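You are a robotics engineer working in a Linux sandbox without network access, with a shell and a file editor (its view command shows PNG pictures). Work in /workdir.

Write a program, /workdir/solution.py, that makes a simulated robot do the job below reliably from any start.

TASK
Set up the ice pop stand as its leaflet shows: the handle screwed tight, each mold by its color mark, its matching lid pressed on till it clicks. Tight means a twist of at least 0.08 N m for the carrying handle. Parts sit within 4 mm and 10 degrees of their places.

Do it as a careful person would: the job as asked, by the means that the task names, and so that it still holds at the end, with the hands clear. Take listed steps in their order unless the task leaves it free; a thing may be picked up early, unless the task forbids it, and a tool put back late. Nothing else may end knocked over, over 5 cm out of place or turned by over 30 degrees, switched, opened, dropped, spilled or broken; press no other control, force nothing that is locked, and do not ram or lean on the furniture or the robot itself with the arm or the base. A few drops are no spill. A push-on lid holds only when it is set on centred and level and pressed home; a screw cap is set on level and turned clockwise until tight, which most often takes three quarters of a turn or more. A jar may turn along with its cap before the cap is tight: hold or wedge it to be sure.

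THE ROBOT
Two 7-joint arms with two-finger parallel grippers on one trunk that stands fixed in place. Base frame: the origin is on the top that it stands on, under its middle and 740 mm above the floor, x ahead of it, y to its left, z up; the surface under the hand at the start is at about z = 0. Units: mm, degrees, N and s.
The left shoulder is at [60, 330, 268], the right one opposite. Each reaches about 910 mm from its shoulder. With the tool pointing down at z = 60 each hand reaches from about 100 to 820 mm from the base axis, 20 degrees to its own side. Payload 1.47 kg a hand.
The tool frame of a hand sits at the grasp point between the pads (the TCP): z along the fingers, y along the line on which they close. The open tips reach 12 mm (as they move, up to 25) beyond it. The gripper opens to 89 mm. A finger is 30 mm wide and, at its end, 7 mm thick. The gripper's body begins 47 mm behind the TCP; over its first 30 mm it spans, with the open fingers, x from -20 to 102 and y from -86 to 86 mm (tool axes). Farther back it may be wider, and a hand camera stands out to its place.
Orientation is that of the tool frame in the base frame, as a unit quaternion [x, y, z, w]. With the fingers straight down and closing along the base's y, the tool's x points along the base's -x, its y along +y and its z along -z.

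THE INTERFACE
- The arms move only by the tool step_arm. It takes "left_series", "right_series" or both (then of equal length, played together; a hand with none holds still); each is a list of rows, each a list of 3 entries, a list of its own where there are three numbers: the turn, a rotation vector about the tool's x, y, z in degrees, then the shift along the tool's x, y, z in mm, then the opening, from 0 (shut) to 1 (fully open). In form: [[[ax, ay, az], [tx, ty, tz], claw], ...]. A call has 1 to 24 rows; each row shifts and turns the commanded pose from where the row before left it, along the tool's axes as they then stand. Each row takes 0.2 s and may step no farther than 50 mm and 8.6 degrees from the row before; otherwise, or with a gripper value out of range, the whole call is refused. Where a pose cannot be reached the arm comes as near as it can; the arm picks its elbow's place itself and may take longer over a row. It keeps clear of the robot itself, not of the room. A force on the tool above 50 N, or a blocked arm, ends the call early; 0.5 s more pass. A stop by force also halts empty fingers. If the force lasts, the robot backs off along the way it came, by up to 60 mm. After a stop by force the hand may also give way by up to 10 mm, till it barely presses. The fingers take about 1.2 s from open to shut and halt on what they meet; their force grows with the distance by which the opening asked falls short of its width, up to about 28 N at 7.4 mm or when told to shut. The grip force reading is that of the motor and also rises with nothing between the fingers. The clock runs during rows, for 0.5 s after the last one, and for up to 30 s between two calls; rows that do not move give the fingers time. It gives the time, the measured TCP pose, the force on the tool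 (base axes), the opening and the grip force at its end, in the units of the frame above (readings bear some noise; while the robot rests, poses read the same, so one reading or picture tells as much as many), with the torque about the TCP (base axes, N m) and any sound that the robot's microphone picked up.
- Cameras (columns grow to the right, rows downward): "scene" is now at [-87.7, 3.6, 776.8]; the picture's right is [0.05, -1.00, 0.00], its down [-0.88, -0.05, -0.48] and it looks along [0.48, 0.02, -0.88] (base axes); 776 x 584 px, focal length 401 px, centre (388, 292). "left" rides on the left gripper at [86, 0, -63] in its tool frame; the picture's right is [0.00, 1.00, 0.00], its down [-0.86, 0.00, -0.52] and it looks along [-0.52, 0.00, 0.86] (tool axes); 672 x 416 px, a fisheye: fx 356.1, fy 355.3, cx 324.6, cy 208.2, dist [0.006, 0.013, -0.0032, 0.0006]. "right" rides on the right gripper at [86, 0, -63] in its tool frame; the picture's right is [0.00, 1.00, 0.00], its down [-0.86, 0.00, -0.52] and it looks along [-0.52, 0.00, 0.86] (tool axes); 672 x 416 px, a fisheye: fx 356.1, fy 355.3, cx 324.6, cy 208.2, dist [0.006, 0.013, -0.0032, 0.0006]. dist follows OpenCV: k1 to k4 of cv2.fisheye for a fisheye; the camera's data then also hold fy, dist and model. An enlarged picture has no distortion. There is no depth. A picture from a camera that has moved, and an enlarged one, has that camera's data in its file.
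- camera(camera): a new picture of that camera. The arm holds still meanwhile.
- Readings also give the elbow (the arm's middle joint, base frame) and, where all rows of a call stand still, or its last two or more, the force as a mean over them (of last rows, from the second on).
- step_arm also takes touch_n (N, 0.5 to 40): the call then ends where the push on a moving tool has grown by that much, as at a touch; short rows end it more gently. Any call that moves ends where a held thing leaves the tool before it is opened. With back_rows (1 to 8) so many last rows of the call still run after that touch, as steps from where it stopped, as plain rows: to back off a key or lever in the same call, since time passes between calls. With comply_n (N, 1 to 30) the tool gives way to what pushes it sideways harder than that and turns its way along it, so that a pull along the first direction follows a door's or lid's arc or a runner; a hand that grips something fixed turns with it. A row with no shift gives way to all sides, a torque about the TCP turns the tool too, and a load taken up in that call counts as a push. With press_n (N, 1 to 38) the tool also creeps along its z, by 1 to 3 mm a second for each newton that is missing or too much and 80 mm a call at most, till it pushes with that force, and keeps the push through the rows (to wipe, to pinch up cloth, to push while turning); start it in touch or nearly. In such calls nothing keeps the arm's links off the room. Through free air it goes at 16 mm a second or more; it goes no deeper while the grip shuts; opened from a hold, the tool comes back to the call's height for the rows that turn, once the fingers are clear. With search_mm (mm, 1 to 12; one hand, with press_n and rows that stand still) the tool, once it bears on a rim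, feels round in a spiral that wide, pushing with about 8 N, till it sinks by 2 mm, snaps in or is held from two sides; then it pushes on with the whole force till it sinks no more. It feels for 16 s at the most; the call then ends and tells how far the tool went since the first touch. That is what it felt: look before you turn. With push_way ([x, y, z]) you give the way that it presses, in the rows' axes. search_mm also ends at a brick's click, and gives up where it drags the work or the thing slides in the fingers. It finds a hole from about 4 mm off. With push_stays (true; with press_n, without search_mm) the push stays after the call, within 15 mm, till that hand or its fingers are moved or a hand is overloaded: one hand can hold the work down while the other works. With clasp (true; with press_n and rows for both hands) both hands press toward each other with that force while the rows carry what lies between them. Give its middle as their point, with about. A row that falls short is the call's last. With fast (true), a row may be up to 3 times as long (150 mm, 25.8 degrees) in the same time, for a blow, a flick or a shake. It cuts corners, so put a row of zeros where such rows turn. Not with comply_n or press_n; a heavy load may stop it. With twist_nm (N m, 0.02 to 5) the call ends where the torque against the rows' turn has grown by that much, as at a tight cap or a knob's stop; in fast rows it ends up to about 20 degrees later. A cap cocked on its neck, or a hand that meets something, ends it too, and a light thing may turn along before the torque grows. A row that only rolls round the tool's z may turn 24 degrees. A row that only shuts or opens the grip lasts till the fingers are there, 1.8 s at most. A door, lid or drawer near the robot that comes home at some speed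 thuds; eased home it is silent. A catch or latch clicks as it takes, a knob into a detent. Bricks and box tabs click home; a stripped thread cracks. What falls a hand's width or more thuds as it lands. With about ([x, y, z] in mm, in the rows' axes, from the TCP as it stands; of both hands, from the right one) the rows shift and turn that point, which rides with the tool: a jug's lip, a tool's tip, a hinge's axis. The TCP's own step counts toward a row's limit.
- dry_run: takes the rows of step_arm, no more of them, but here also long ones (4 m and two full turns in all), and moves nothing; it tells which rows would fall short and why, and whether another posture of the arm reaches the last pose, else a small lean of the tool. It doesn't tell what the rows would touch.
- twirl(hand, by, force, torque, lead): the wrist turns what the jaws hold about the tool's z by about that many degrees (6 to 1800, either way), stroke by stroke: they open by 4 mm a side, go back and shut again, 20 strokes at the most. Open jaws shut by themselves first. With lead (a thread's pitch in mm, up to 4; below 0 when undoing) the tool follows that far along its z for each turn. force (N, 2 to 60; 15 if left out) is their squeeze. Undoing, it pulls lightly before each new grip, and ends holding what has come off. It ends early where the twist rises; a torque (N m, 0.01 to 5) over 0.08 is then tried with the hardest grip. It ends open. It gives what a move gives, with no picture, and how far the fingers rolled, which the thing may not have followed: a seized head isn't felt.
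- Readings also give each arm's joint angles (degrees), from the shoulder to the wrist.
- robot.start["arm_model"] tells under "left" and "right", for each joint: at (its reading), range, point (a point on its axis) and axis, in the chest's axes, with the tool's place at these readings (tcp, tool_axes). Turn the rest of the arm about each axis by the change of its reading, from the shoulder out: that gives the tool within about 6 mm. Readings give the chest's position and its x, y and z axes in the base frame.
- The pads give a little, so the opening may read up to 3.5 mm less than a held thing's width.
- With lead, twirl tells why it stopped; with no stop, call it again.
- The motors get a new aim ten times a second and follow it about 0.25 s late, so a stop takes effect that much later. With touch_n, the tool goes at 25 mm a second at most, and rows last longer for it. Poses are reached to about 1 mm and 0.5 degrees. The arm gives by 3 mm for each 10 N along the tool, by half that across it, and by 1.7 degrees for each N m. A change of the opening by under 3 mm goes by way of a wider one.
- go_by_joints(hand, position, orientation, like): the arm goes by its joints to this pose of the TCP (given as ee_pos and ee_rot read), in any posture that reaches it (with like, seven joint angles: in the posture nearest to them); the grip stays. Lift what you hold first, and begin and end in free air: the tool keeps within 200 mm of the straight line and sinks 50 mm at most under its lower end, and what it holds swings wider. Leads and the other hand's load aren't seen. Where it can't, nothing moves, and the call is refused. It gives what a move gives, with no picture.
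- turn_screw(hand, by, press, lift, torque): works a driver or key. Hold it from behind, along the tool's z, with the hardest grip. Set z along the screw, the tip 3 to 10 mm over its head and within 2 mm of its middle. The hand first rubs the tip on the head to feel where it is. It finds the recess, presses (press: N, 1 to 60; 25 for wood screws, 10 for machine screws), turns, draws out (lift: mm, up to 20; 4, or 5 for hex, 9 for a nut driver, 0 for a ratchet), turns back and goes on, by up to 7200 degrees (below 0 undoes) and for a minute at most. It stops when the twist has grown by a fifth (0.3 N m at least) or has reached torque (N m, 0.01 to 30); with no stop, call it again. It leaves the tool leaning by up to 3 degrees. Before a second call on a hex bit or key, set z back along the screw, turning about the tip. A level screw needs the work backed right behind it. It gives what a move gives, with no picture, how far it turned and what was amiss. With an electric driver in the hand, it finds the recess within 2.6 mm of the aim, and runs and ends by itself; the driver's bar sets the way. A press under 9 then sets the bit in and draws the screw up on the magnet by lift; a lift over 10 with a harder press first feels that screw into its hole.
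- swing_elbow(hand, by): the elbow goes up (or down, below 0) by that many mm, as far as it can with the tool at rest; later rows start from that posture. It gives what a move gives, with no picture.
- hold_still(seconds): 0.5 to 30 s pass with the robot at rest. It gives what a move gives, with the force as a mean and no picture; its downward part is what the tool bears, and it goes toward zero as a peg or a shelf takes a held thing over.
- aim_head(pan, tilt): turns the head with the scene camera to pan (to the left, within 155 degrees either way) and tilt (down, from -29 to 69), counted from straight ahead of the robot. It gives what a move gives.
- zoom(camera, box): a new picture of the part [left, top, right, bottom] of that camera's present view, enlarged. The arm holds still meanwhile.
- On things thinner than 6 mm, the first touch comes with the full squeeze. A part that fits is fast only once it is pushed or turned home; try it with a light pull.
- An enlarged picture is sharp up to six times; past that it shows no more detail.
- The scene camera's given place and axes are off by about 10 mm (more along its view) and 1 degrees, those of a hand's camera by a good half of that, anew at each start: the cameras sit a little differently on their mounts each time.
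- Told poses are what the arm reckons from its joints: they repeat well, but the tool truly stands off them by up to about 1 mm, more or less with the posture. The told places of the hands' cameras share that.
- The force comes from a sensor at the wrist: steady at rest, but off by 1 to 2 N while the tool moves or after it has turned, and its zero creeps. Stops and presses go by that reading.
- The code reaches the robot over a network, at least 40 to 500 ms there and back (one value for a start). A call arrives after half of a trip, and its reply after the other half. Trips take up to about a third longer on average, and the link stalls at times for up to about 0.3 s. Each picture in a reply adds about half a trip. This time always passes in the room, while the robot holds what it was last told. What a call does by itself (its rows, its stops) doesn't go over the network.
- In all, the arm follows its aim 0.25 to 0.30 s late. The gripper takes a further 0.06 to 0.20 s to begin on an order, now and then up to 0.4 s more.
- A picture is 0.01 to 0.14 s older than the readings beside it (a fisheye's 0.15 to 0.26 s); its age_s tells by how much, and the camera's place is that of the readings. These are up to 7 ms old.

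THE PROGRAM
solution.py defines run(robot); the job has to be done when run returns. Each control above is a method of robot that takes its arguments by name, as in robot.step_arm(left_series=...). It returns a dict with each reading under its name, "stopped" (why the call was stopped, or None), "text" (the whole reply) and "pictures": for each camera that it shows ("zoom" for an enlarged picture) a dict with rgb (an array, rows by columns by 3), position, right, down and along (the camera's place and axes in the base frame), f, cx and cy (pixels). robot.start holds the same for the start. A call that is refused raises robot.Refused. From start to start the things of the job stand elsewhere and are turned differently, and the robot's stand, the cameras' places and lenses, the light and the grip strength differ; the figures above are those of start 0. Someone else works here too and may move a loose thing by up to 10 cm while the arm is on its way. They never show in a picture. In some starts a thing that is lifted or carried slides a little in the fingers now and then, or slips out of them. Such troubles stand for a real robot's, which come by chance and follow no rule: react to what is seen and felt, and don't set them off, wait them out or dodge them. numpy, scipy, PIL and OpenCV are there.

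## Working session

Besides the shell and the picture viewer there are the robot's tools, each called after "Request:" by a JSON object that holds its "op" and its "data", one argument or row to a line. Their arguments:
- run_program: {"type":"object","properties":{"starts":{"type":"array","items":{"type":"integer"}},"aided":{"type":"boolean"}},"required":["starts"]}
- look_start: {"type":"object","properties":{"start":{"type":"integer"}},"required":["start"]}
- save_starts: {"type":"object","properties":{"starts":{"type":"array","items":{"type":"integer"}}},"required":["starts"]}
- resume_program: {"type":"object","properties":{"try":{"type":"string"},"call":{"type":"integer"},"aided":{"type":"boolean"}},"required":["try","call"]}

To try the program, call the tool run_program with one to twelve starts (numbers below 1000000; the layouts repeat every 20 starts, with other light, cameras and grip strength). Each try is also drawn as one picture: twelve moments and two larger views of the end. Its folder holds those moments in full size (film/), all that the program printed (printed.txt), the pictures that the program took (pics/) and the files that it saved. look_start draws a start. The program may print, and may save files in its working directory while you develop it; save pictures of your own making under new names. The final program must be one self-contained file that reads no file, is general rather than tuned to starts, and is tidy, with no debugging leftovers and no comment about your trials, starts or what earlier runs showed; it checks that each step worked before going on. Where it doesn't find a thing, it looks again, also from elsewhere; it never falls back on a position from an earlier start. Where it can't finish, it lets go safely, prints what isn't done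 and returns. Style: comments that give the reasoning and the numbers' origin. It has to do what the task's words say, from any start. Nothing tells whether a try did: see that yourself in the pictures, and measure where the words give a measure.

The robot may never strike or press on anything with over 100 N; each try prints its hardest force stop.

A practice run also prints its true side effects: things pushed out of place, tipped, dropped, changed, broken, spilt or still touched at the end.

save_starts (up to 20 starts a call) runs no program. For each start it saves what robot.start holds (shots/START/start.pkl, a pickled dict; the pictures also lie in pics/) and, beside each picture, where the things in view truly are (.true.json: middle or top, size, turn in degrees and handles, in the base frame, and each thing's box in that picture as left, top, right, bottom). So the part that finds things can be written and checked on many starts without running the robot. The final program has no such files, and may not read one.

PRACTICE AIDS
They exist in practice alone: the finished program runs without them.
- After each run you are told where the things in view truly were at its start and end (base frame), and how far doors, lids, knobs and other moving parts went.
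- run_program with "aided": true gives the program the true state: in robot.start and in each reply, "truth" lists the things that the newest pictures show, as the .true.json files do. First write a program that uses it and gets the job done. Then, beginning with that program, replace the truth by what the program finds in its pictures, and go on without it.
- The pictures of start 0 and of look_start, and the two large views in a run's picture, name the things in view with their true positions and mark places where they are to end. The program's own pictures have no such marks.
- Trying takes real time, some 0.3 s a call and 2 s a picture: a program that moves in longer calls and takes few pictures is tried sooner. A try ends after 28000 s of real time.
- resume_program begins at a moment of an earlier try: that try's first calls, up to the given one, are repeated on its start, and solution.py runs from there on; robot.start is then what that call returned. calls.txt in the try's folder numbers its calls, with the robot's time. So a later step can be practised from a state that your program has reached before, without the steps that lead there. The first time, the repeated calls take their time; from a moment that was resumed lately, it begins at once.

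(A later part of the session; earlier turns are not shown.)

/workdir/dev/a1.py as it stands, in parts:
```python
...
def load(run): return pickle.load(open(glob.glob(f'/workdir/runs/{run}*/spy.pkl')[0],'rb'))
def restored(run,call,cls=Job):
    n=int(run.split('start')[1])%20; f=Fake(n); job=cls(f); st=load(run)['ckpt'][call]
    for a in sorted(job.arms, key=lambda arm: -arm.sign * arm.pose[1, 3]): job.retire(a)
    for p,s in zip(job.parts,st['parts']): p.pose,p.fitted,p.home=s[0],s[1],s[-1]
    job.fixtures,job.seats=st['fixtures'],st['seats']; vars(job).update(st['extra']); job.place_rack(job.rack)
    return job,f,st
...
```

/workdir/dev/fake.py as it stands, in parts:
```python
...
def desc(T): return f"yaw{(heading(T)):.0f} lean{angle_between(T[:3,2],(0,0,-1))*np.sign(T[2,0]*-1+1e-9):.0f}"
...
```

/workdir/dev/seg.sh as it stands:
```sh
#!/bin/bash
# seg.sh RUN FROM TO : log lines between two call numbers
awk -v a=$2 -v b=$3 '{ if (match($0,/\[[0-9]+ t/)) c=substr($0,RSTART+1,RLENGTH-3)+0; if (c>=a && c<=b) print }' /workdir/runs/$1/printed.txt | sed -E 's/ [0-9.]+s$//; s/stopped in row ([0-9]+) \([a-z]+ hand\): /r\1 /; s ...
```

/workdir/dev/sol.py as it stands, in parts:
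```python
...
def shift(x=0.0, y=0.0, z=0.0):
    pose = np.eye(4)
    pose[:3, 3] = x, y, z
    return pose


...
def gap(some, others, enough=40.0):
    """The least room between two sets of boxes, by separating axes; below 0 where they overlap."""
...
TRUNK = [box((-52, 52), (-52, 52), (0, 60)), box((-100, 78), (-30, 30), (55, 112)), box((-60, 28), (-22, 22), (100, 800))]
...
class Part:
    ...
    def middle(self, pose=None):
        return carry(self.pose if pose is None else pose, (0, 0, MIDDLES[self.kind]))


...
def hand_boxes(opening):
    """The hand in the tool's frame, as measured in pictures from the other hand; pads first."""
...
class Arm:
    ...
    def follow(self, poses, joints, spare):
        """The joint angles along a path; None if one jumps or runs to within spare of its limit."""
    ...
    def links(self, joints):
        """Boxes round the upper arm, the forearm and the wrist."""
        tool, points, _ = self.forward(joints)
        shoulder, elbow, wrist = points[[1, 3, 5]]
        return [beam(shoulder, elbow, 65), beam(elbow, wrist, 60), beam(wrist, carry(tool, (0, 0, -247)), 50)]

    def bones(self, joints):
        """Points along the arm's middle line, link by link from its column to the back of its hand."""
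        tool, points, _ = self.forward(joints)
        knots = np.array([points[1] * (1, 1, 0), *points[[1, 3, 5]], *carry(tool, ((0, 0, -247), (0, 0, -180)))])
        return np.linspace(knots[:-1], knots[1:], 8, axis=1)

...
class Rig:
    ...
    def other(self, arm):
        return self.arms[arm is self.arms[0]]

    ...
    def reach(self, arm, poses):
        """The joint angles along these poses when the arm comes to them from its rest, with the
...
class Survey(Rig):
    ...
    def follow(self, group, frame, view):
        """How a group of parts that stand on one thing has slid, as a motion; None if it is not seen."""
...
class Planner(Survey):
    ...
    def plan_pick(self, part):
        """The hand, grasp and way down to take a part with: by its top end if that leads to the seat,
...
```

```bash
cd /workdir && bash dev/seg.sh 021_start115 100 250 | grep -v "fit[0-9]* \(mold\|lid\|rack\)" | sed -E 's/stops so far.*//; s/the force on the tool passed its limit/FORCE/; s/\(the readings.*//' | cut -c1-130 | awk '!/^ \[[0-9]+ t[0-9]+\] (step_arm|go_by)/ || /FORCE/' | head -130
```

```text
[100 t298] locate handle 
 fit105 handle None v33(r3) s0.34 [ 415.3 -196.6 17.1] h-97 err[108.6 -54. -31. ] tilt 82/54
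 fit106 handle None v33(r3) s0.56 [ 417. -208.8 12.9] h-88 err[120. -67.2 -49. ] tilt 93/54
 fit107 handle None v33(r3) s0.58 [ 419.9 -339.5 7.5] h-89 err[119.7 -55. -48.3] tilt 88/54
 fit108 handle None v33(r3) s0.57 [ 419.4 -333.4 9.1] h91 err[119.6 -48.9 -48.4] tilt 90/54
 fit109 handle None v33(r3) s0.60 [ 417.5 -187.8 11.4] h91 err[119.6 -46.3 -48.4] tilt 91/54
 fit110 handle None v34(l1) s0.09 [206.7 -58.6 36.9] h0 err[-94.3 155.1 50.3] tilt 2/54
 fit111 handle None v34(l1) s0.25 [ 299.9 -266.4 23.8] h89 err[ 1.3 15.9 -16.4] tilt 76/54
 fit112 handle None v34(l1) s0.33 [ 616.5 -403.1 13.8] h-104 err[ 300.4 -259.1 -37.2] tilt 84/54
 fit113 handle None v34(l1) s0.28 [ 615.7 -425.1 13.9] h-108 err[ 294.4 -279.4 -34.8] tilt 83/54
 fit114 handle None v34(l1) s0.28 [596.4 372.9 18.4] h104 err[280.6 655.3 -34.7] tilt 86/54
 fit115 handle None v34(l1) s0.30 [590.6 388.4 18.4] h-99 err[280.9 531. -34.2] tilt 86/54
 fit116 handle None v34(l1) s0.39 [605.2 331.1 13.8] h101 err[292.6 614.1 -38.8] tilt 86/54
 fit117 handle None v34(l1) s0.02 [ 273.6 -172.5 17.2] h177 err[-96.7 44.1 -36.4] tilt 86/54
[113 t347] locate handle 
 [117 t377] step_arm right [ 571.4 -427.7 204.1] F[-1.3 1.7 -1.5] w88.8 r6 FORCE at 70 N 
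 [118 t378] step_arm right [ 573.9 -423.6 203.6] F[ 0.5 0.6 -1.5] w88.1 r4 FORCE at 66 N 
 [119 t380] step_arm right [ 572.1 -417.1 203.6] F[-1. 0.2 -0.3] w88.8 r4 FORCE at 50 N 
 [120 t383] step_arm right [ 560.5 -444.9 203.3] F[ 0.1 -0.2 0.3] w88.8 r11 FORCE at 54 N 
 [121 t384] step_arm right [ 562.9 -450.1 204.2] F[-0.3 -0.5 0.6] w88.8 r2 FORCE at 54 N 
 [122 t386] step_arm right [ 563.7 -449.2 200.3] F[-4.7 0.1 -0.7] w88.8 r3 FORCE at 55 N 
 [125 t397] step_arm right [ 588.6 -469.6 219.4] F[-0.2 -0.5 -0.3] w88.8 r6 FORCE at 50 N 
[125 t397] locate handle 
 [130 t408] step_arm left [564.1 411.5 209.3] F[-1.1 0.6 -0.6] w88.8 r6 FORCE at 50 N 
 [131 t410] step_arm left [566.5 402.9 209.6] F[-0.9 0. 0. ] w88.8 r4 FORCE at 50 N 
 [132 t411] step_arm left [567.6 401.7 210.3] F[-3.8 0. 1.1] w88.8 r3 FORCE at 50 N 
 [133 t414] step_arm left [552. 422.5 204.8] F[-0.8 0.6 -0.8] w88.8 r12 FORCE at 52 N 
 [134 t416] step_arm left [560.8 424.3 202.7] F[ 2.4 -1.6 -1.5] w88.8 r3 FORCE at 70 N 
 [135 t417] step_arm left [557.1 424. 200. ] F[-0.8 -3.2 -0.7] w88.8 r3 FORCE at 54 N 
 fit118 handle None v39(l3) s0.01 [596.9 374. 21.7] h104 err[280.6 656.2 -32.6] tilt 87/54
 fit119 handle None v39(l3) s0.08 [626.9 385.3 16.6] h110 err[303.5 665.1 -33.9] tilt 84/54
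 fit120 handle None v39(l3) s0.09 [588.5 519.6 20.9] h110 err[313.7 665.7 -44.2] tilt 96/54
 fit121 handle None v39(l3) s0.16 [604.3 504.1 57. ] h-81 err[316.2 647.8 -14.7] tilt 101/54
 fit122 handle None v39(l3) s0.17 [640.4 310.6 7.2] h-81 err[330.8 592.7 -35.8] tilt 78/54
 fit123 handle None v35(l1) s0.08 [200.8 -57.9 40. ] h1 err[-95.1 156.2 53.5] tilt 3/54
 fit124 handle None v35(l1) s0.02 [ 301.7 -265. 25.5] h90 err[ 2. 18. -18.] tilt 78/54
 fit125 handle None v35(l1) s0.00 [251.6 22.1 18. ] h176 err[-118.6 240.1 -35. ] tilt 86/54
 fit126 handle None v35(l1) s0.44 [399.3 107.3 11.7] h99 err[ 89.1 389.9 -34.5] tilt 81/54
 fit127 handle None v35(l1) s0.49 [276.7 40. 16.8] h176 err[-93.2 258.1 -34.3] tilt 84/54
 fit128 handle None v35(l1) s0.20 [ 414.7 -570. 17.3] h169 err[ 45.6 -343.5 -36.3] tilt 87/54
 fit129 handle None v35(l1) s0.32 [508.4 143.3 6.8] h4 err[222.2 355.9 19.2] tilt 10/54
 fit130 handle None v35(l1) s0.46 [223.8 114.2 16.7] h-177 err[-146.6 323.6 -42.5] tilt 91/54
[139 t427] locate handle 
 fit131 handle None v42(l3) s0.20 [277.8 41.4 13.8] h177 err[-92. 258.2 -34.7] tilt 82/54
 fit132 handle None v42(l3) s0.34 [298.2 80.9 64.4] h-180 err[-72.3 293.9 7.7] tilt 89/54
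 fit133 handle None v42(l3) s0.41 [158.5 70.6 73.6] h-180 err[-69. 283.8 14.7] tilt 91/54
 fit134 handle None v42(l3) s0.30 [265.4 76.8 70.8] h178 err[-104.4 293.3 3. ] tilt 98/54
 fit135 handle None v42(l3) s0.29 [135.7 86.6 48. ] h178 err[-92.6 295.4 0.3] tilt 82/54
[145 t468] locate handle 
 fit136 handle None v44(l2) s0.05 [507.6 146.8 6.4] h5 err[222.2 356.9 18.5] tilt 11/54
 fit137 handle None v44(l2) s0.26 [450.7 151.2 27.7] h3 err[190.5 361.4 29.7] tilt 33/54
 fit138 handle None v44(l2) s0.32 [527.8 146. 149.9] h4 err[191.4 361.1 31.1] tilt 148/54
 fit139 handle None v44(l2) s0.30 [580.7 149.5 80.4] h-179 err[210.2 361.1 22.1] tilt 90/54
 fit140 handle None v44(l2) s0.27 [435.5 149.3 88.3] h179 err[207.9 361.8 29.1] tilt 91/54
[151 t498] locate handle 
 fit141 handle None v47(l3) s0.30 [222.5 112.3 11.3] h-178 err[-147.9 322.8 -47.7] tilt 91/54
 fit142 handle None v47(l3) s0.30 [221.1 112.1 10.4] h-178 err[-149.4 322.6 -48.2] tilt 90/54
 fit143 handle None v47(l3) s0.35 [ 86.9 108.1 9.6] h-179 err[-140.6 322.7 -48.2] tilt 90/54
 fit144 handle None v47(l3) s0.30 [221.1 112.1 10.4] h-178 err[-149.4 322.6 -48.2] tilt 90/54
 fit145 handle None v47(l3) s0.35 [ 86.9 108.1 9.6] h-179 err[-140.6 322.7 -48.2] tilt 90/54
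 fit146 handle None v48(l1) s0.16 [203.3 -58.9 39.4] h0 err[-98.3 152.3 52.9] tilt 2/54
 fit147 handle None v48(l1) s0.00 [ 299.4 -265.1 25.1] h90 err[ 0.7 17.1 -15.1] tilt 76/54
 fit148 handle None v48(l1) s0.06 [ -76. -499.4 10.7] h3 err[-375. -288.7 24.2] tilt 2/54
 fit149 handle None v48(l1) s0.16 [ 149. -176.5 44.4] h33 err[-90.3 74.9 -4.9] tilt 83/54
 fit150 handle None v48(l1) s0.11 [ -16.1 -400.8 9.9] h3 err[-315.4 -184.1 23.3] tilt 3/54
 fit151 handle None v48(l1) s0.08 [ -35.8 -435.5 8.9] h4 err[-334.4 -218.3 22.3] tilt 3/54
 fit152 handle None v48(l1) s0.25 [ 46.4 -285.3 10.8] h1 err[-250.4 -66.5 24. ] tilt 5/54
 fit153 handle None v48(l1) s0.16 [ 3.3 -366. 8.6] h3 err[-296.3 -150.2 22. ] tilt 2/54
 fit154 handle None v49(l1) s0.00 [202.8 -56.9 37.1] h0 err[-96.1 156. 50.6] tilt 0/54
 fit155 handle None v49(l1) s0.00 [ 299.4 -265.1 25.1] h90 err[ 0.7 17.1 -15.1] tilt 76/54
 fit156 handle None v49(l1) s0.20 [264.5 126.2 16.3] h-178 err[-106. 336.9 -41. ] tilt 89/54
 fit157 handle None v49(l1) s0.29 [242.1 298.8 19.9] h171 err[-125.9 523.2 -23.1] tilt 78/54
 fit158 handle None v49(l1) s0.29 [286. 281.9 18.2] h175 err[-83.9 500.5 -32.4] tilt 84/54
 fit159 handle None v49(l1) s0.51 [275.5 100.6 20.8] h175 err[-94.6 320.1 -33.7] tilt 87/54
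 fit160 handle None v49(l1) s0.63 [608.8 319.7 16.3] h104 err[293. 601.8 -34.8] tilt 84/54
 fit161 handle None v49(l1) s0.57 [264.7 59.7 14. ] h177 err[-105.7 276.7 -41.8] tilt 88/54
[163 t549] locate handle 
 fit162 handle None v52(l3) s0.16 [243.4 298.9 19.4] h170 err[-124.6 523.7 -23.9] tilt 78/54
 fit163 handle None v52(l3) s0.25 [247.6 292.4 11.9] h-179 err[-122.9 504.5 -44.8] tilt 89/54
 fit164 handle None v52(l3) s0.18 [101.4 280.3 1.8] h-179 err[-126.1 494.4 -56.3] tilt 90/54
 fit165 handle None v52(l3) s0.19 [103.7 279.4 -2.3] h-1 err[-124.4 491. -50.8] tilt 82/54
 fit166 handle None v52(l3) s0.33 [249.4 274.3 14.9] h-1 err[-120.9 488.3 -48. ] tilt 94/54
[170 t598] locate handle 
 fit167 handle None v55(l3) s0.20 [286. 282.6 18.3] h176 err[-84. 500.2 -32.8] tilt 84/54
 fit168 handle None v55(l3) s0.24 [286.9 286.6 22.7] h-179 err[-83.6 498.3 -34.9] tilt 90/54
 fit169 handle None v55(l3) s0.38 [115.6 274.6 12. ] h-179 err[-111.9 488.3 -46.6] tilt 90/54
 fit170 handle None v55(l3) s0.40 [251.6 276.2 11.4] h-179 err[-118.9 488.3 -46.6] tilt 90/54
 fit171 handle None v55(l3) s0.41 [106.5 274.3 11.7] h-179 err[-121. 488.2 -46.5] tilt 90/54
[176 t625] locate handle 
 fit172 handle None v58(l3) s0.18 [274.6 100.4 20.8] h174 err[-95.4 320.8 -33.7] tilt 87/54
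 fit173 handle None v58(l3) s0.30 [291.7 174.7 64.4] h-178 err[-78.8 385.7 5.1] tilt 91/54
 fit174 handle None v58(l3) s0.35 [160.6 169.9 63.8] h-178 err[-67. 385.6 5.3] tilt 90/54
 fit175 handle None v58(l3) s0.28 [108.1 108.2 3. ] h0 err[-120.7 323.6 -41.5] tilt 79/54
 fit176 handle None v58(l3) s0.34 [247.4 112.2 26.5] h-1 err[-121.5 323.2 -46.4] tilt 102/54
 fit177 handle None v59(r1) s0.00 [202.8 -54.8 37.9] h-1 err[-97.8 157.5 51.4] tilt 1/54
 fit178 handle None v59(r1) s0.31 [ 299. -263.3 23.7] h90 err[ 0.1 19.2 -17.3] tilt 76/54
 fit179 handle None v59(r1) s0.30 [ 15.8 -229.4 9.1] h0 err[-285.5 -17. 22.6] tilt 2/54
 fit180 handle None v59(r1) s0.00 [ 20. -316. 10.] h-0 err[-279. -103. 23.5] tilt 0/54
 fit181 handle None v59(r1) s0.66 [ 400.5 -144.4 86. ] h91 err[100.7 140. 24.6] tilt 93/54
 fit182 handle None v59(r1) s0.55 [424.9 -15.6 21.5] h-89 err[126.9 126.1 -30.6] tilt 85/54
 fit183 handle None v59(r1) s0.63 [ 386.6 -458.6 10.8] h1 err[ 89.2 -245.7 24.3] tilt 1/54
 fit184 handle None v59(r1) s0.06 [ 243.1 -146.1 45.6] h87 err[-52.5 138. -5.9] tilt 85/54
[189 t679] locate handle 
[192 t708] locate handle 
 fit185 handle None v64(r3) s0.41 [ 400.7 -146.1 83.6] h91 err[100.3 138.3 23.2] tilt 92/54
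 fit186 handle None v64(r3) s0.45 [ 400.1 -148. 81.5] h91 err[100.1 136.5 22.3] tilt 91/54
 fit187 handle None v64(r3) s0.49 [398.5 -17.2 79.7] h91 err[100.2 124.3 22.3] tilt 90/54
 fit188 handle None v64(r3) s0.45 [ 400.1 -148. 81.5] h91 err[100.1 136.5 22.3] tilt 91/54
 fit189 handle None v64(r3) s0.49 [398.5 -17.2 79.7] h91 err[100.2 124.3 22.3] tilt 90/54
[200 t729] locate handle 
 fit190 handle None v67(r3) s0.25 [422.8 -13.9 21.8] h-88 err[126.4 127.7 -33.1] tilt 88/54
 fit191 handle None v67(r3) s0.48 [417.1 -17.6 33.3] h-90 err[118.3 124.4 -33.2] tilt 97/54
 fit192 handle None v67(r3) s0.26 [ 412.3 -146.3 2. ] h-92 err[115.4 137.6 -46.7] tilt 82/54
 fit193 handle None v67(r3) s0.37 [428.8 -10. 20.8] h-89 err[130.3 132. -28.3] tilt 83/54
 fit194 handle None v67(r3) s0.51 [ 431.3 -155.8 35.1] h-88 err[130.6 128.2 -30.7] tilt 96/54
 fit195 handle None v60(r1) s0.00 [202.8 -56.9 37.1] h0 err[-96.1 156. 50.6] tilt 0/54
 fit196 handle None v60(r1) s0.37 [ 299.5 -261.1 24.9] h88 err[ 2.9 20.9 -14.6] tilt 75/54
 fit197 handle None v60(r1) s0.79 [ 523.7 -258.7 7.5] h-0 err[231.5 -46.4 20.7] tilt 6/54
 fit198 handle None v60(r1) s0.23 [ 606.7 -258.5 14.2] h-1 err[378. -46.2 -30.9] tilt 80/54
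 fit199 handle None v60(r1) s0.44 [ 456.6 -264.8 19.4] h94 err[153.2 19.5 -35.5] tilt 88/54
 fit200 handle None v60(r1) s0.01 [ 264.2 -141.4 18.3] h94 err[-39.5 142.7 -33.7] tilt 85/54
 fit201 handle None v60(r1) s0.49 [ 586.8 -258.2 11.9] h0 err[278.7 -46.1 24.8] tilt 7/54
 fit202 handle None v60(r1) s0.45 [ 144. -159.7 18.5] h-1 err[-83.6 51.8 -34.6] tilt 86/54
[209 t758] locate handle 
 fit203 handle None v69(r2) s0.36 [ 520.7 -261.6 8.9] h0 err[229.4 -48.6 22. ] tilt 6/54
 fit204 handle None v69(r2) s0.48 [ 443. -259.7 34.3] h0 err[178.7 -47. 38.8] tilt 29/54
 fit205 handle None v69(r2) s0.49 [ 507. -260. 150.1] h-0 err[173.3 -47.2 29.5] tilt 151/54
 fit206 handle None v69(r2) s0.39 [ 445.2 -274.2 36.8] h0 err[216.8 -60.6 -10.1] tilt 81/54
 fit207 handle None v69(r2) s0.35 [ 590.3 -275.1 50.5] h-1 err[220.3 -60.9 -15.9] tilt 97/54
[215 t801] locate handle 
```

View /workdir/runs/021_start115/film.png

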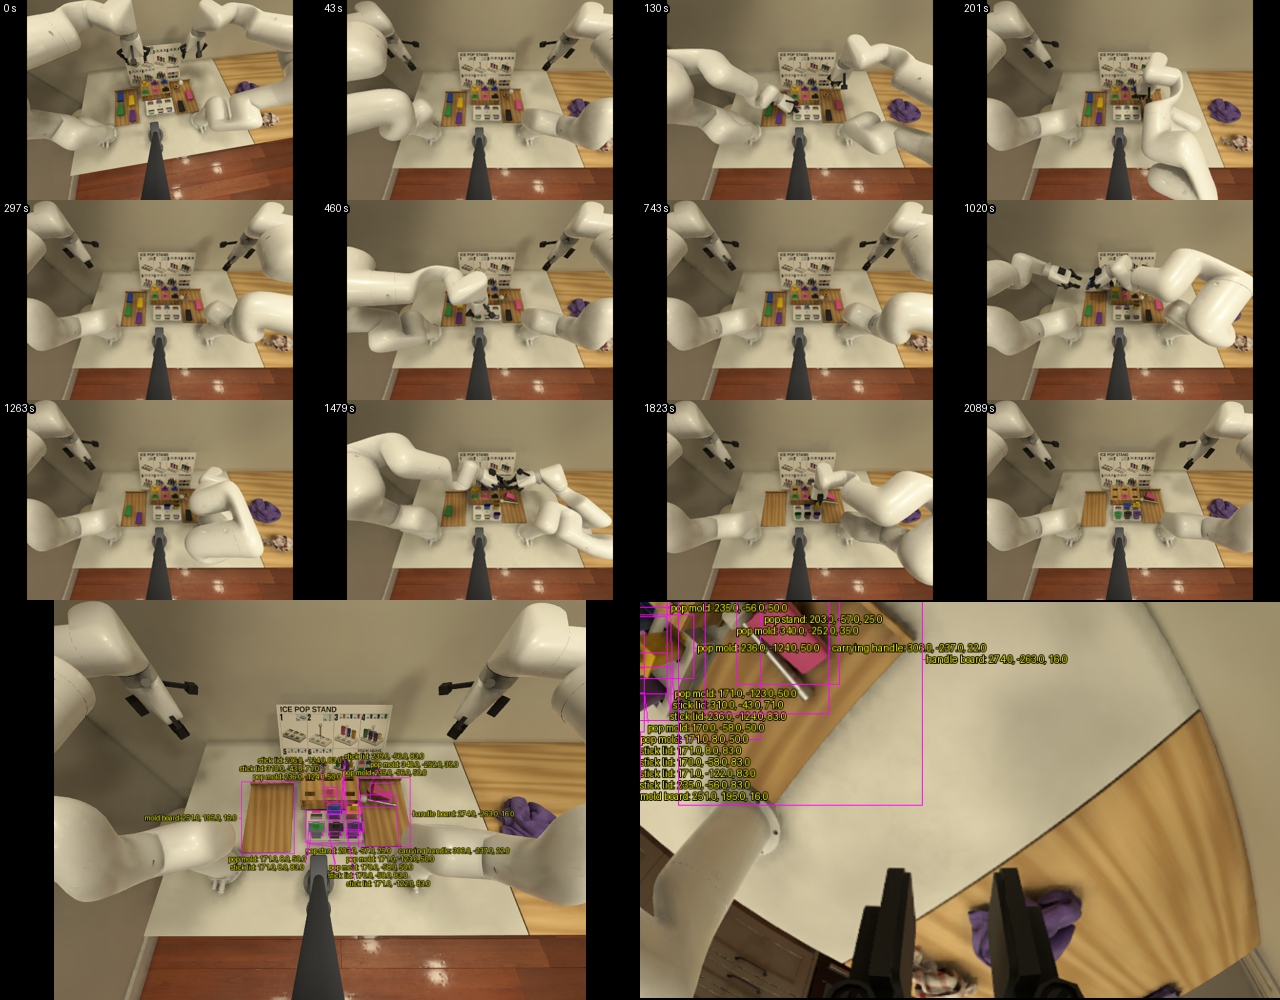

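```bash
cd /workdir && bash dev/seg.sh 021_start122 304 326 | grep -v "fit[0-9]* \(lid\|rack\|mold [^p]\|mold pi\)" | cut -c1-200; echo; bash dev/seg.sh 021_start118 263 280 | grep -v "fit[0-9]* \(lid\|rack\|mold [^b]\|mold bla\)" | cut -c1-200; grep -n "^31[3-5] \|^31[3-5]:" runs/021_start122/calls.txt | cut -c1-300; head -3 runs/021_start122/calls.txt | cut -c1-200
```

```text
[304 t765] locate purple mold 
 fit213 mold purple v82(l3) s1.00 [244.4 264.5 25. ] h179 err[0.6 0.2 0.4] tilt 80/80
 fit214 mold purple v82(l3) s1.00 [244.4 264.5 25. ] h179 err[0.6 0.2 0.4] tilt 80/80
 fit215 mold purple v82(l3) s0.54 [164.4 261.6 10.3] h-176 err[3.8 0.1 2.1] tilt 102/80
[311 t779] fetch purple mold
[311 t779] pick purple mold left side 
 [314 t791] step_arm left [195.7 265.2 200.5] F[-0.1 0. -0.1] w56.0 left hand out of reach, approached as far as the arm can: row 4 (row 4: the arm would meet the robot's
Trouble: the left arm fell short: None.
[314 t791] look_round
 fit218 mold purple v83(s1) s0.89 [244. 262.6 25. ] h179 err[ 0.2 -1.9 0.4] tilt 80/80
[318 t802] fetch purple mold
[318 t802] pick purple mold left side 
 [321 t816] step_arm left [196.3 265.6 202.6] F[-0.1 0.2 0.2] w56.0 left hand out of reach, approached as far as the arm can: row 12 (row 12: the arm would meet the robot
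Trouble: the left arm fell short: None.
[321 t816] look_round
 fit235 mold purple v84(s1) s0.91 [244.1 262.5 25. ] h179 err[ 0.3 -2. 0.4] tilt 80/80
[325 t826] fetch purple mold
[325 t826] pick purple mold left side 

[263 t649] locate blue mold 
 fit245 mold blue v79(l2) s0.99 [227.6 271.3 26.6] h136 err[-0.1 -0.2 0.4] tilt 80/80
 fit246 mold blue v79(l2) s1.00 [227.6 271.3 26.7] h136 err[-0.1 -0.2 0.4] tilt 80/80
 fit247 mold blue v79(l2) s0.48 [168.1 328.3 9.6] h139 err[ 1. -0.9 -1.8] tilt 100/80
[268 t659] fetch blue mold
[268 t659] pick blue mold right side 
 [271 t671] step_arm right [187.5 291.3 220.6] F[ 0.8 0.2 -0.2] w55.9 right hand out of reach, approached as far as the arm can: row 19 (row 19: the arm would meet the ot
Trouble: the right arm fell short: None.
[271 t671] look_round
 fit250 mold blue v80(s1) s0.70 [225.5 270.3 26.6] h137 err[-2.6 -1.5 0.4] tilt 80/80
 fit251 mold blue v80(s1) s0.68 [224.7 270.8 26.7] h137 err[-3.3 -1. 0.4] tilt 80/80
[273 t676] fetch blue mold
[273 t676] pick blue mold right side 
 [275 t685] step_arm right [186. 290.4 220.6] F[0.5 0.2 0. ] w55.9 right hand out of reach, approached as far as the arm can: row 19 (row 19: the arm would meet the other
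Trouble: the right arm fell short: None.
[275 t685] look_round
 fit268 mold blue v81(s1) s0.61 [226. 270. 26.6] h137 err[-2.2 -2. 0.4] tilt 80/80
 fit269 mold blue v81(s1) s0.68 [224.5 270.9 26.7] h137 err[-3.5 -0.9 0.4] tilt 80/80
[277 t690] fetch blue mold
[277 t690] pick blue mold right side 
 fit285 mold blue v82(r1) s1.00 [227.3 271.7 26.9] h137 err[-0.7 0. 0.6] tilt 80/80
 fit286 mold blue v83(r1) s1.00 [227.5 272.2 27. ] h137 err[-0.6 0.3 0.7] tilt 80/80
313:313 789.3 s step_arm
314:314 791.4 s step_arm
315:315 797.1 s step_arm
1 1.3 s aim_head
2 1.4 s camera
3 2.4 s step_arm
```

```bash
cd /workdir && python3 - <<'EOF'
import cv2, numpy as np
ims=[cv2.resize(cv2.imread(f'shots/{n}/pics/000_scene.png'),None,fx=0.5,fy=0.5,interpolation=cv2.INTER_AREA) for n in range(20)]
for n,i in enumerate(ims): cv2.putText(i,str(n),(5,285),0,0.8,(0,255,255),2)
cv2.imwrite('pics/a.png',np.vstack([np.hstack(ims[k:k+5]) for k in range(0,20,5)]))
EOF
```

```text
(no output)
```

View /workdir/pics/a.png

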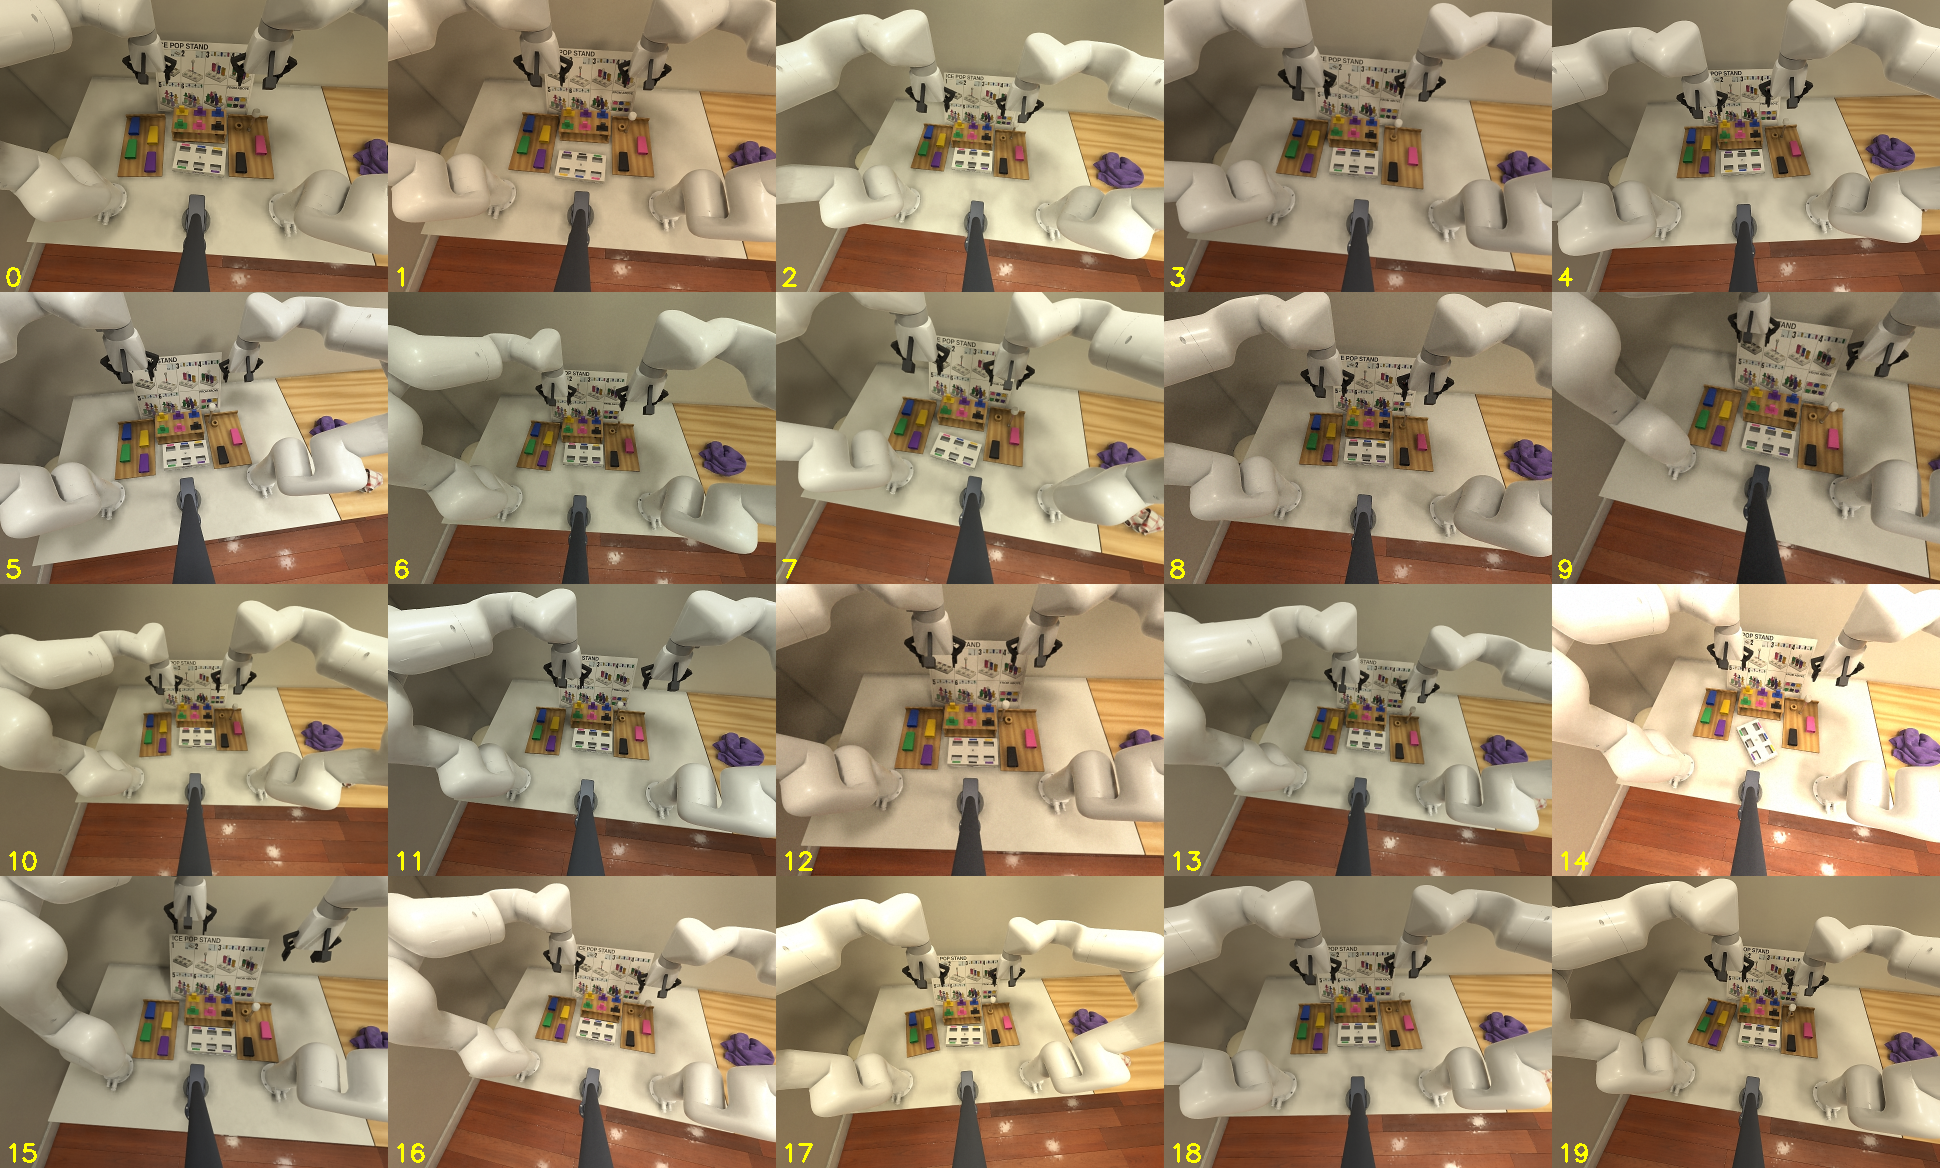

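```bash
cd /workdir && grep -h "would meet" runs/02[01]_*/printed.txt runs/019_*/printed.txt | cut -c1-330 | head; cd dev; cat > r6.py <<'EOF'
from a1 import *
for run,call,name in (('021_start122',311,'purple mold'),('021_start118',268,'blue mold'),('021_start118',277,'blue mold')):
    job,f,st=restored(run,call,FakeJob); part=[p for p in job.parts if p.name==name][0]
    arm,g,way=job.plan_pick(part)
    print(run,name,part.middle().round(),arm.side,desc(way[-1]),way[-1][:3,3].round(),way[-1][:3,0],way[-1][:3,2])
    poses=[shift(z=z)@way[-1] for z in (170,150,120,85,40,0)]
    tr=job.reach(arm,poses[3:]); tr=arm.follow(poses[:3][::-1],tr[0],0)[::-1]+tr
    for p,q in zip(poses,tr):
        b=arm.bones(q); o=job.other(arm).bones(job.other(arm).rest_joints)
        print(p[:3,3].round(),q.round(),'own',[int(cdist(b[i],b[j]).min()) for i,j in ((3,0),(4,0),(3,1),(4,1))],'hand-col',int(gap(p@hand_boxes(56),TRUNK,200)),'other',[int(cdist(b[i],o.reshape(-1,3)).min()) for i in range(5)], 'hand-links',int(gap(p@hand_boxes(56),arm.links(q)[:1],200)))
EOF
python3 r6.py
```

```text
   [238 t635] step_arm left [222.4 223.1 203. ] F[ 0.6 -0.6 -0.7] w0.0  left hand out of reach, approached as far as the arm can: row 15 (row 15: the arm would meet the robot's body; short by 7.0 mm and 8.0 degrees)
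   [345 t1152] step_arm right [ 284.2 -299.5   59.9] F[-0.1  0.2 -0.1] w56.4  right hand out of reach, approached as far as the arm can: row 7 (row 7: the arm would meet the robot's body; short by 4.0 mm and 0.0 degrees) | stops so far: 15, the hardest at 70 N
   [271 t671] step_arm right [187.5 291.3 220.6] F[ 0.8  0.2 -0.2] w55.9  right hand out of reach, approached as far as the arm can: row 19 (row 19: the arm would meet the other arm; short by 5.0 mm and 1.0 degrees)
   [275 t685] step_arm right [186.  290.4 220.6] F[0.5 0.2 0. ] w55.9  right hand out of reach, approached as far as the arm can: row 19 (row 19: the arm would meet the other arm; short by 6.0 mm and 1.0 degrees)
   [314 t791] step_arm left [195.7 265.2 200.5] F[-0.1  0.  -0.1] w56.0  left hand out of reach, approached as far as the arm can: row 4 (row 4: the arm would meet the robot's body; short by 5.0 mm and 0.0 degrees)
   [321 t816] step_arm left [196.3 265.6 202.6] F[-0.1  0.2  0.2] w56.0  left hand out of reach, approached as far as the arm can: row 12 (row 12: the arm would meet the robot's body; short by 28.0 mm and 0.0 degrees)
   [328 t840] step_arm left [196.1 265.5 205.2] F[-0.5 -0.1  0.4] w56.0  left hand out of reach, approached as far as the arm can: row 13 (row 13: the arm would meet the robot's body; short by 29.0 mm and 0.0 degrees)
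   [335 t864] step_arm left [195.2 265.6 205.2] F[-0.2  0.3  0.1] w56.0  left hand out of reach, approached as far as the arm can: row 13 (row 13: the arm would meet the robot's body; short by 29.0 mm and 0.0 degrees)
   [342 t887] step_arm left [196.1 265.6 205. ] F[0.  0.7 0.1] w56.0  left hand out of reach, approached as far as the arm can: row 12 (row 12: the arm would meet the robot's body; short by 29.0 mm and 0.0 degrees)
   [245 t637] step_arm right [191.9 173.1 279.4] F[ 1.7 -0.4  1.5] w45.5  right hand out of reach, approached as far as the arm can: row 9 (row 9: the arm would meet the other arm; short by 4.0 mm and 8.0 degrees)
021_start122 purple mold [203. 265.  17.] left yaw-1 lean-20 [196. 265.  32.] [-0.94  0.02  0.34] [-0.34  0.   -0.94]Traceback (most recent call last):
  File "/workdir/dev/r6.py", line 7, in <module>
    tr=job.reach(arm,poses[3:]); tr=arm.follow(poses[:3][::-1],tr[0],0)[::-1]+tr
                                                               ~~^^^
TypeError: 'NoneType' object is not subscriptable
```

```bash
cd /workdir && grep -n "dry_run" -r dev/*.py | head -5; grep -rh -i "dry\|would" runs/018_start7/printed.txt | cut -c1-420 | sort | uniq | awk 'NR%25==1' | head -12; head -c 900 runs/018_start7/printed.txt
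```

```text
dev/e9.py:13:        return robot.dry_run(**{arm.side + '_series': rows})
right hand would fall short: row 5 (row 5: the arm would meet the other arm; short by 202.0 mm and 0.0 degrees; no clear posture reaches the last pose from here) ['stopped', 'text', 'left hand would fall short', 'pictures'] 45 41.26338720321655
right hand would fall short: row 5 (row 5: the arm would meet the other arm; short by 202.0 mm and 0.0 degrees; no clear posture reaches the last pose from here) ['stopped', 'text', 'left hand would fall short', 'pictures'] 45 41.26338720321655
```

```bash
cd /workdir && cat dev/e9.py | head -40; ls -la runs/018_start7; tail -c 600 runs/018_start7/printed.txt; python3 - <<'EOF'
import glob,pickle
for f in glob.glob('/workdir/runs/018_start7/*.pkl'):
    D=pickle.load(open(f,'rb')); print(f,type(D),len(D))
    if isinstance(D,list):
        import collections,re
        c=collections.Counter(re.sub(r'[\d.]+','N',[x for x in (d.values() if isinstance(d,dict) else d) if isinstance(x,str)][-1])[:200] for d in D)
        for k,v in c.most_common(12): print(v,k)
EOF
```

```text
def run(robot):
    job = Rig(robot)
    for arm in sorted(job.arms, key=lambda arm: -arm.sign * arm.pose[1, 3]):
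        job.retire(arm)
    L, R = job.arms
    out = []
    def dry(arm, poses):
        rows, before = [], arm.pose
        for pose in poses:
            step = inverse(before) @ pose
            rows.append([rotation_vector(step).tolist(), step[:3, 3].tolist(), 0.5]); before = pose
        return robot.dry_run(**{arm.side + '_series': rows})
    import time, pickle
    t0 = time.time()
    for arm, target, starts in ((R, (60, 330), ((250, 100), (330, 250), (170, 60))), (L, (60, -330), ((250, -100),)), (L, (60, 330), ((250, 100), (330, 280))), (L, (0, 0), ((260, 60),))):
        for s in starts:
            for z, yaw, lean in ((100, 0, 15), (200, 0, 15), (330, 0, 15), (100, 180, 0), (40, 90, 0), (220, 270, 0), (220, 90, 20)):
                a = shift(*s, z) @ pointing_down(yaw * arm.sign, lean); b = shift(*target, z) @ pointing_down(yaw * arm.sign, lean)
                for extra in (0, 360, -360):
                    if arm.follow(job.leg(arm.rest, a, extra), arm.rest_joints): break
                else: continue
                poses = list(glide(arm.pose, a, (0.25, 0.5, 0.75, 1), extra)) + [b]
                r = dry(arm, poses)
                out.append((arm.side, extra, a, b, r['text']))
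    print(out[0][-1], list(r.keys()), len(out), time.time() - t0)
    pickle.dump(out, open('dry.pkl', 'wb'))
total 1112
drwxr-xr-x  4 agent agent   4096 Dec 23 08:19 .
drwxr-xr-x 40 agent agent   4096 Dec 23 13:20 ..
-rw-r--r--  1 agent agent    917 Jan  1  1970 calls.txt
-rw-r--r--  1 agent agent  22545 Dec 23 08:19 dry.pkl
drwxr-xr-x  2 agent agent   4096 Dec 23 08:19 film
-rw-r--r--  1 agent agent 998819 Jan  1  1970 film.png
drwxr-xr-x  2 agent agent   4096 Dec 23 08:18 pics
-rw-r--r--  1 agent agent    245 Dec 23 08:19 printed.txt
-rw-r--r--  1 agent agent  88839 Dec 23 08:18 solution.py
right hand would fall short: row 5 (row 5: the arm would meet the other arm; short by 202.0 mm and 0.0 degrees; no clear posture reaches the last pose from here) ['stopped', 'text', 'left hand would fall short', 'pictures'] 45 41.26338720321655
/workdir/runs/018_start7/dry.pkl <class 'list'> 45
16 right hand would fall short: row N (row N: the arm would meet the other arm; short by N mm and N degrees; no clear posture reaches the last pose from here)
14 left hand would fall short: row N (row N: the arm would meet the robot's body; short by N mm and N degrees; no clear posture reaches the last pose from here)
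6 left hand would fall short: row N (row N: the arm would meet the other arm; short by N mm and N degrees; no clear posture reaches the last pose from here)
4 left hand would fall short: row N (row N: joint N, N at its end (N is at the shoulder); short by N mm and N degrees; no clear posture reaches the last pose from here)
2 right hand would fall short: row N (row N: the arm would meet the robot's body; short by N mm and N degrees; no clear posture reaches the last pose from here)
1 left hand would fall short: row N (row N: joint N at its end (N is at the shoulder); short by N mm and N degrees; no clear posture reaches the last pose from here)
1 left hand would fall short: row N (row N: the arm would meet the robot's body; short by N mm and N degrees; no clear posture reaches the last pose from here; it does with the tool turned by [-N, N, -N
1 left hand would fall short: row N (row N: the arm would meet the robot's body; short by N mm and N degrees; no clear posture reaches the last pose from here; it does with the tool turned by [N, N, N] 
```

```bash
cd /workdir && bash dev/seg.sh 021_start118 115 172 | grep -v "fit[0-9]* \(lid\|rack\|handle\|mold [^y]\)" | cut -c1-160; echo; bash dev/seg.sh 021_start122 405 430 | grep -v "fit[0-9]* \(lid\|rack\|handle\|mold [^b]\|mold blu\)" | cut -c1-160;  echo; bash dev/seg.sh 021_start115 299 322 | grep -v "fit[0-9]* \(lid\|rack\|handle\|mold [^b]\|mold bla\)" | sed -E 's/stops so far.*//' | grep -v 'w[0-9.]* *$' | cut -c1-160
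```

```text
[115 t323] locate yellow mold 
 fit110 mold yellow v38(l3) s0.95 [345.1 222.3 22.5] h-1 err[ 0.6 -0.7 0.4] tilt 89/89
 fit111 mold yellow v38(l3) s0.95 [345.1 222.3 22.4] h-1 err[ 0.6 -0.7 0.4] tilt 89/89
 fit112 mold yellow v38(l3) s0.45 [428.7 220.9 17.8] h-1 err[-0.6 -0.7 0.4] tilt 95/89
[122 t339] fetch yellow mold
[122 t339] pick yellow mold left side 
 fit113 mold yellow v39(l1) s1.00 [345.2 222. 22.5] h-1 err[ 0.7 -0.8 0.5] tilt 89/89
 fit114 mold yellow v40(l1) s1.00 [345.1 222.3 22.5] h-1 err[ 0.5 -0.5 0.5] tilt 89/89
 [130 t358] step_arm left [401.9 214.8 100.7] F[ 0.9 -0.5 1.4] w0.5 r5 the held thing left the tool 
Trouble: the yellow mold slipped out of the left hand.
[132 t360] look_round
[134 t365] hunt yellow mold
 fit134 mold yellow v42(s1) s0.20 [336.8 -73.7 93.6] h2 err[ 58.6 109.5 30.1] tilt 3/89
 fit135 mold yellow v42(s1) s0.64 [348.6 229.5 26.4] h-2 err[-4.9 -2.7 4.8] tilt 89/89
[135 t365] locate yellow mold 
 fit136 mold yellow v45(l3) s0.95 [353.9 232.1 22.7] h-2 err[ 0.3 -0.2 0.6] tilt 89/89
 fit137 mold yellow v45(l3) s0.95 [353.9 232.1 22.6] h-2 err[ 0.3 -0.2 0.6] tilt 89/89
 fit138 mold yellow v45(l3) s0.47 [437.6 228.7 17.5] h-3 err[-0.6 -0.1 0.8] tilt 96/89
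[142 t380] fetch yellow mold
[142 t380] pick yellow mold left rough 
 fit139 mold yellow v46(l1) s1.00 [354.1 231.6 22.5] h-2 err[ 0.6 -0.6 0.4] tilt 89/89
 fit140 mold yellow v47(l1) s1.00 [353.3 231.9 22.6] h-2 err[-0.2 -0.2 0.6] tilt 89/89
 [151 t400] step_arm left [365.5 207.7 55.2] F[-0.7 -0.2 3.3] w0.0 r1 TOUCH 
Trouble: the yellow mold slipped out of the left hand.
[153 t403] look_round
[155 t408] hunt yellow mold
 fit158 mold yellow v49(s1) s0.20 [336.7 -73.7 93.6] h-1 err[ 58.8 109.2 30.2] tilt 4/89
 fit159 mold yellow v49(s1) s0.67 [355.3 236.3 24.4] h-2 err[-0.3 -1.3 0.2] tilt 86/89
[156 t408] locate yellow mold 
 fit160 mold yellow v52(l3) s0.90 [355.8 239.1 23.1] h-4 err[0.2 0.2 1. ] tilt 89/89
 fit161 mold yellow v52(l3) s0.90 [355.8 239.2 23. ] h-4 err[0.2 0.3 1. ] tilt 89/89
 fit162 mold yellow v52(l3) s0.55 [439.1 236.5 18.4] h-0 err[-1.3 0.7 0.5] tilt 94/89
[163 t423] fetch yellow mold
[163 t423] drag yellow mold left 
 [166 t440] step_arm left [421.2 234.9 55.7] F[-0.3 0.1 0.7] w0.0 r18 TOUCH 
Trouble: the yellow mold had to be moved into the open first.
[168 t444] look_round
[170 t447] hunt yellow mold
 fit181 mold yellow v54(s1) s0.23 [337.4 -73.8 94.1] h1 err[ 59.3 109.6 30.6] tilt 3/89
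 fit182 mold yellow v54(s1) s0.65 [376.8 203.2 22.7] h-2 err[ 3.1 -1.3 -2.6] tilt 84/89
[171 t447] locate yellow mold 
 fit183 mold yellow v57(l3) s0.97 [374.1 204.3 22.5] h-3 err[ 0.5 -1. 0.3] tilt 88/89
 fit184 mold yellow v57(l3) s0.97 [374.1 204.3 22.4] h-3 err[ 0.5 -1. 0.3] tilt 89/89
 fit185 mold yellow v57(l3) s0.48 [457.7 198.9 17. ] h-4 err[-0.4 -1.2 0.6] tilt 96/89

[407 t1059] seat_mold left 
 fit324 stand any v104(l1) s1.00 [304.1 42.7 37. ] h-0 err[ 1.1 -0.3 -0.5] tilt 0/0
 fit325 mold black v104(l2) s0.88 [268.2 43.6 192.5] h1 err[0.2 0.8 0. ] tilt 0/0
 [413 t1076] step_arm left [269.5 42.2 120.3] F[ 0.1 -0.3 -0.1] w45.6 r13 TOUCH 
 [414 t1078] step_arm left [271.6 42.4 123.9] F[-0.3 0. 0.5] w45.6 r7 TOUCH 
 [415 t1080] step_arm left [266.5 42.7 120.6] F[ 0.8 -0.1 0.6] w45.6 r10 TOUCH 
 [416 t1083] step_arm left [274. 42. 123.8] F[0.1 0.1 0.5] w45.6 r10 TOUCH 
 [417 t1086] step_arm left [263.7 42.4 123.5] F[-0.1 -0.3 0.1] w45.6 r11 TOUCH 
Trouble: the black mold stuck on its way into the slot.
[418 t1088] look_round
[424 t1105] seat_mold left 
 fit341 stand any v107(l1) s1.00 [304.1 42.7 37. ] h-0 err[ 1. -0.3 -0.5] tilt 0/0
 fit342 mold black v107(l2) s0.87 [269.2 42.8 191.5] h-0 err[0.6 0.6 0. ] tilt 1/1
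 fit343 mold black v108(l1) s0.99 [272.6 42.4 92.7] h-0 err[ 0.6 -0.7 0.2] tilt 0/0

[300 t1031] seat_mold right 
 fit283 stand any v94(r1) s0.97 [202.7 -56.6 37. ] h0 err[-0.4 0.4 -0.5] tilt 0/0
 fit284 mold blue v94(r2) s0.90 [240.4 -56.2 193.2] h177 err[ 0.3 0.9 -0.3] tilt 0/0
 [306 t1050] step_arm right [235.9 -57.3 119.3] F[0.2 0. 0. ] w45.6 r13 TOUCH 
 [307 t1052] step_arm right [233.3 -55.7 122.5] F[-0.4 0. 0.4] w45.6 r7 TOUCH 
 [308 t1055] step_arm right [238.3 -56.7 119.3] F[-0.3 -0.3 1. ] w45.6 r10 TOUCH 
 [309 t1058] step_arm right [230.2 -57.1 122.4] F[-0.3 -0.2 0.8] w45.6 r9 TOUCH 
 [310 t1061] step_arm right [241.1 -56.3 122.5] F[-0.2 0.2 0.6] w45.6 r12 TOUCH 
Trouble: the blue mold stuck on its way into the slot.
[311 t1063] look_round
[316 t1077] seat_mold right 
 fit299 stand any v97(r1) s0.93 [202.7 -56.6 37.1] h0 err[-0.3 0.4 -0.4] tilt 0/0
 fit300 mold blue v97(r2) s0.89 [240. -55.8 193.9] h180 err[0.8 0.4 0.4] tilt 0/0
```

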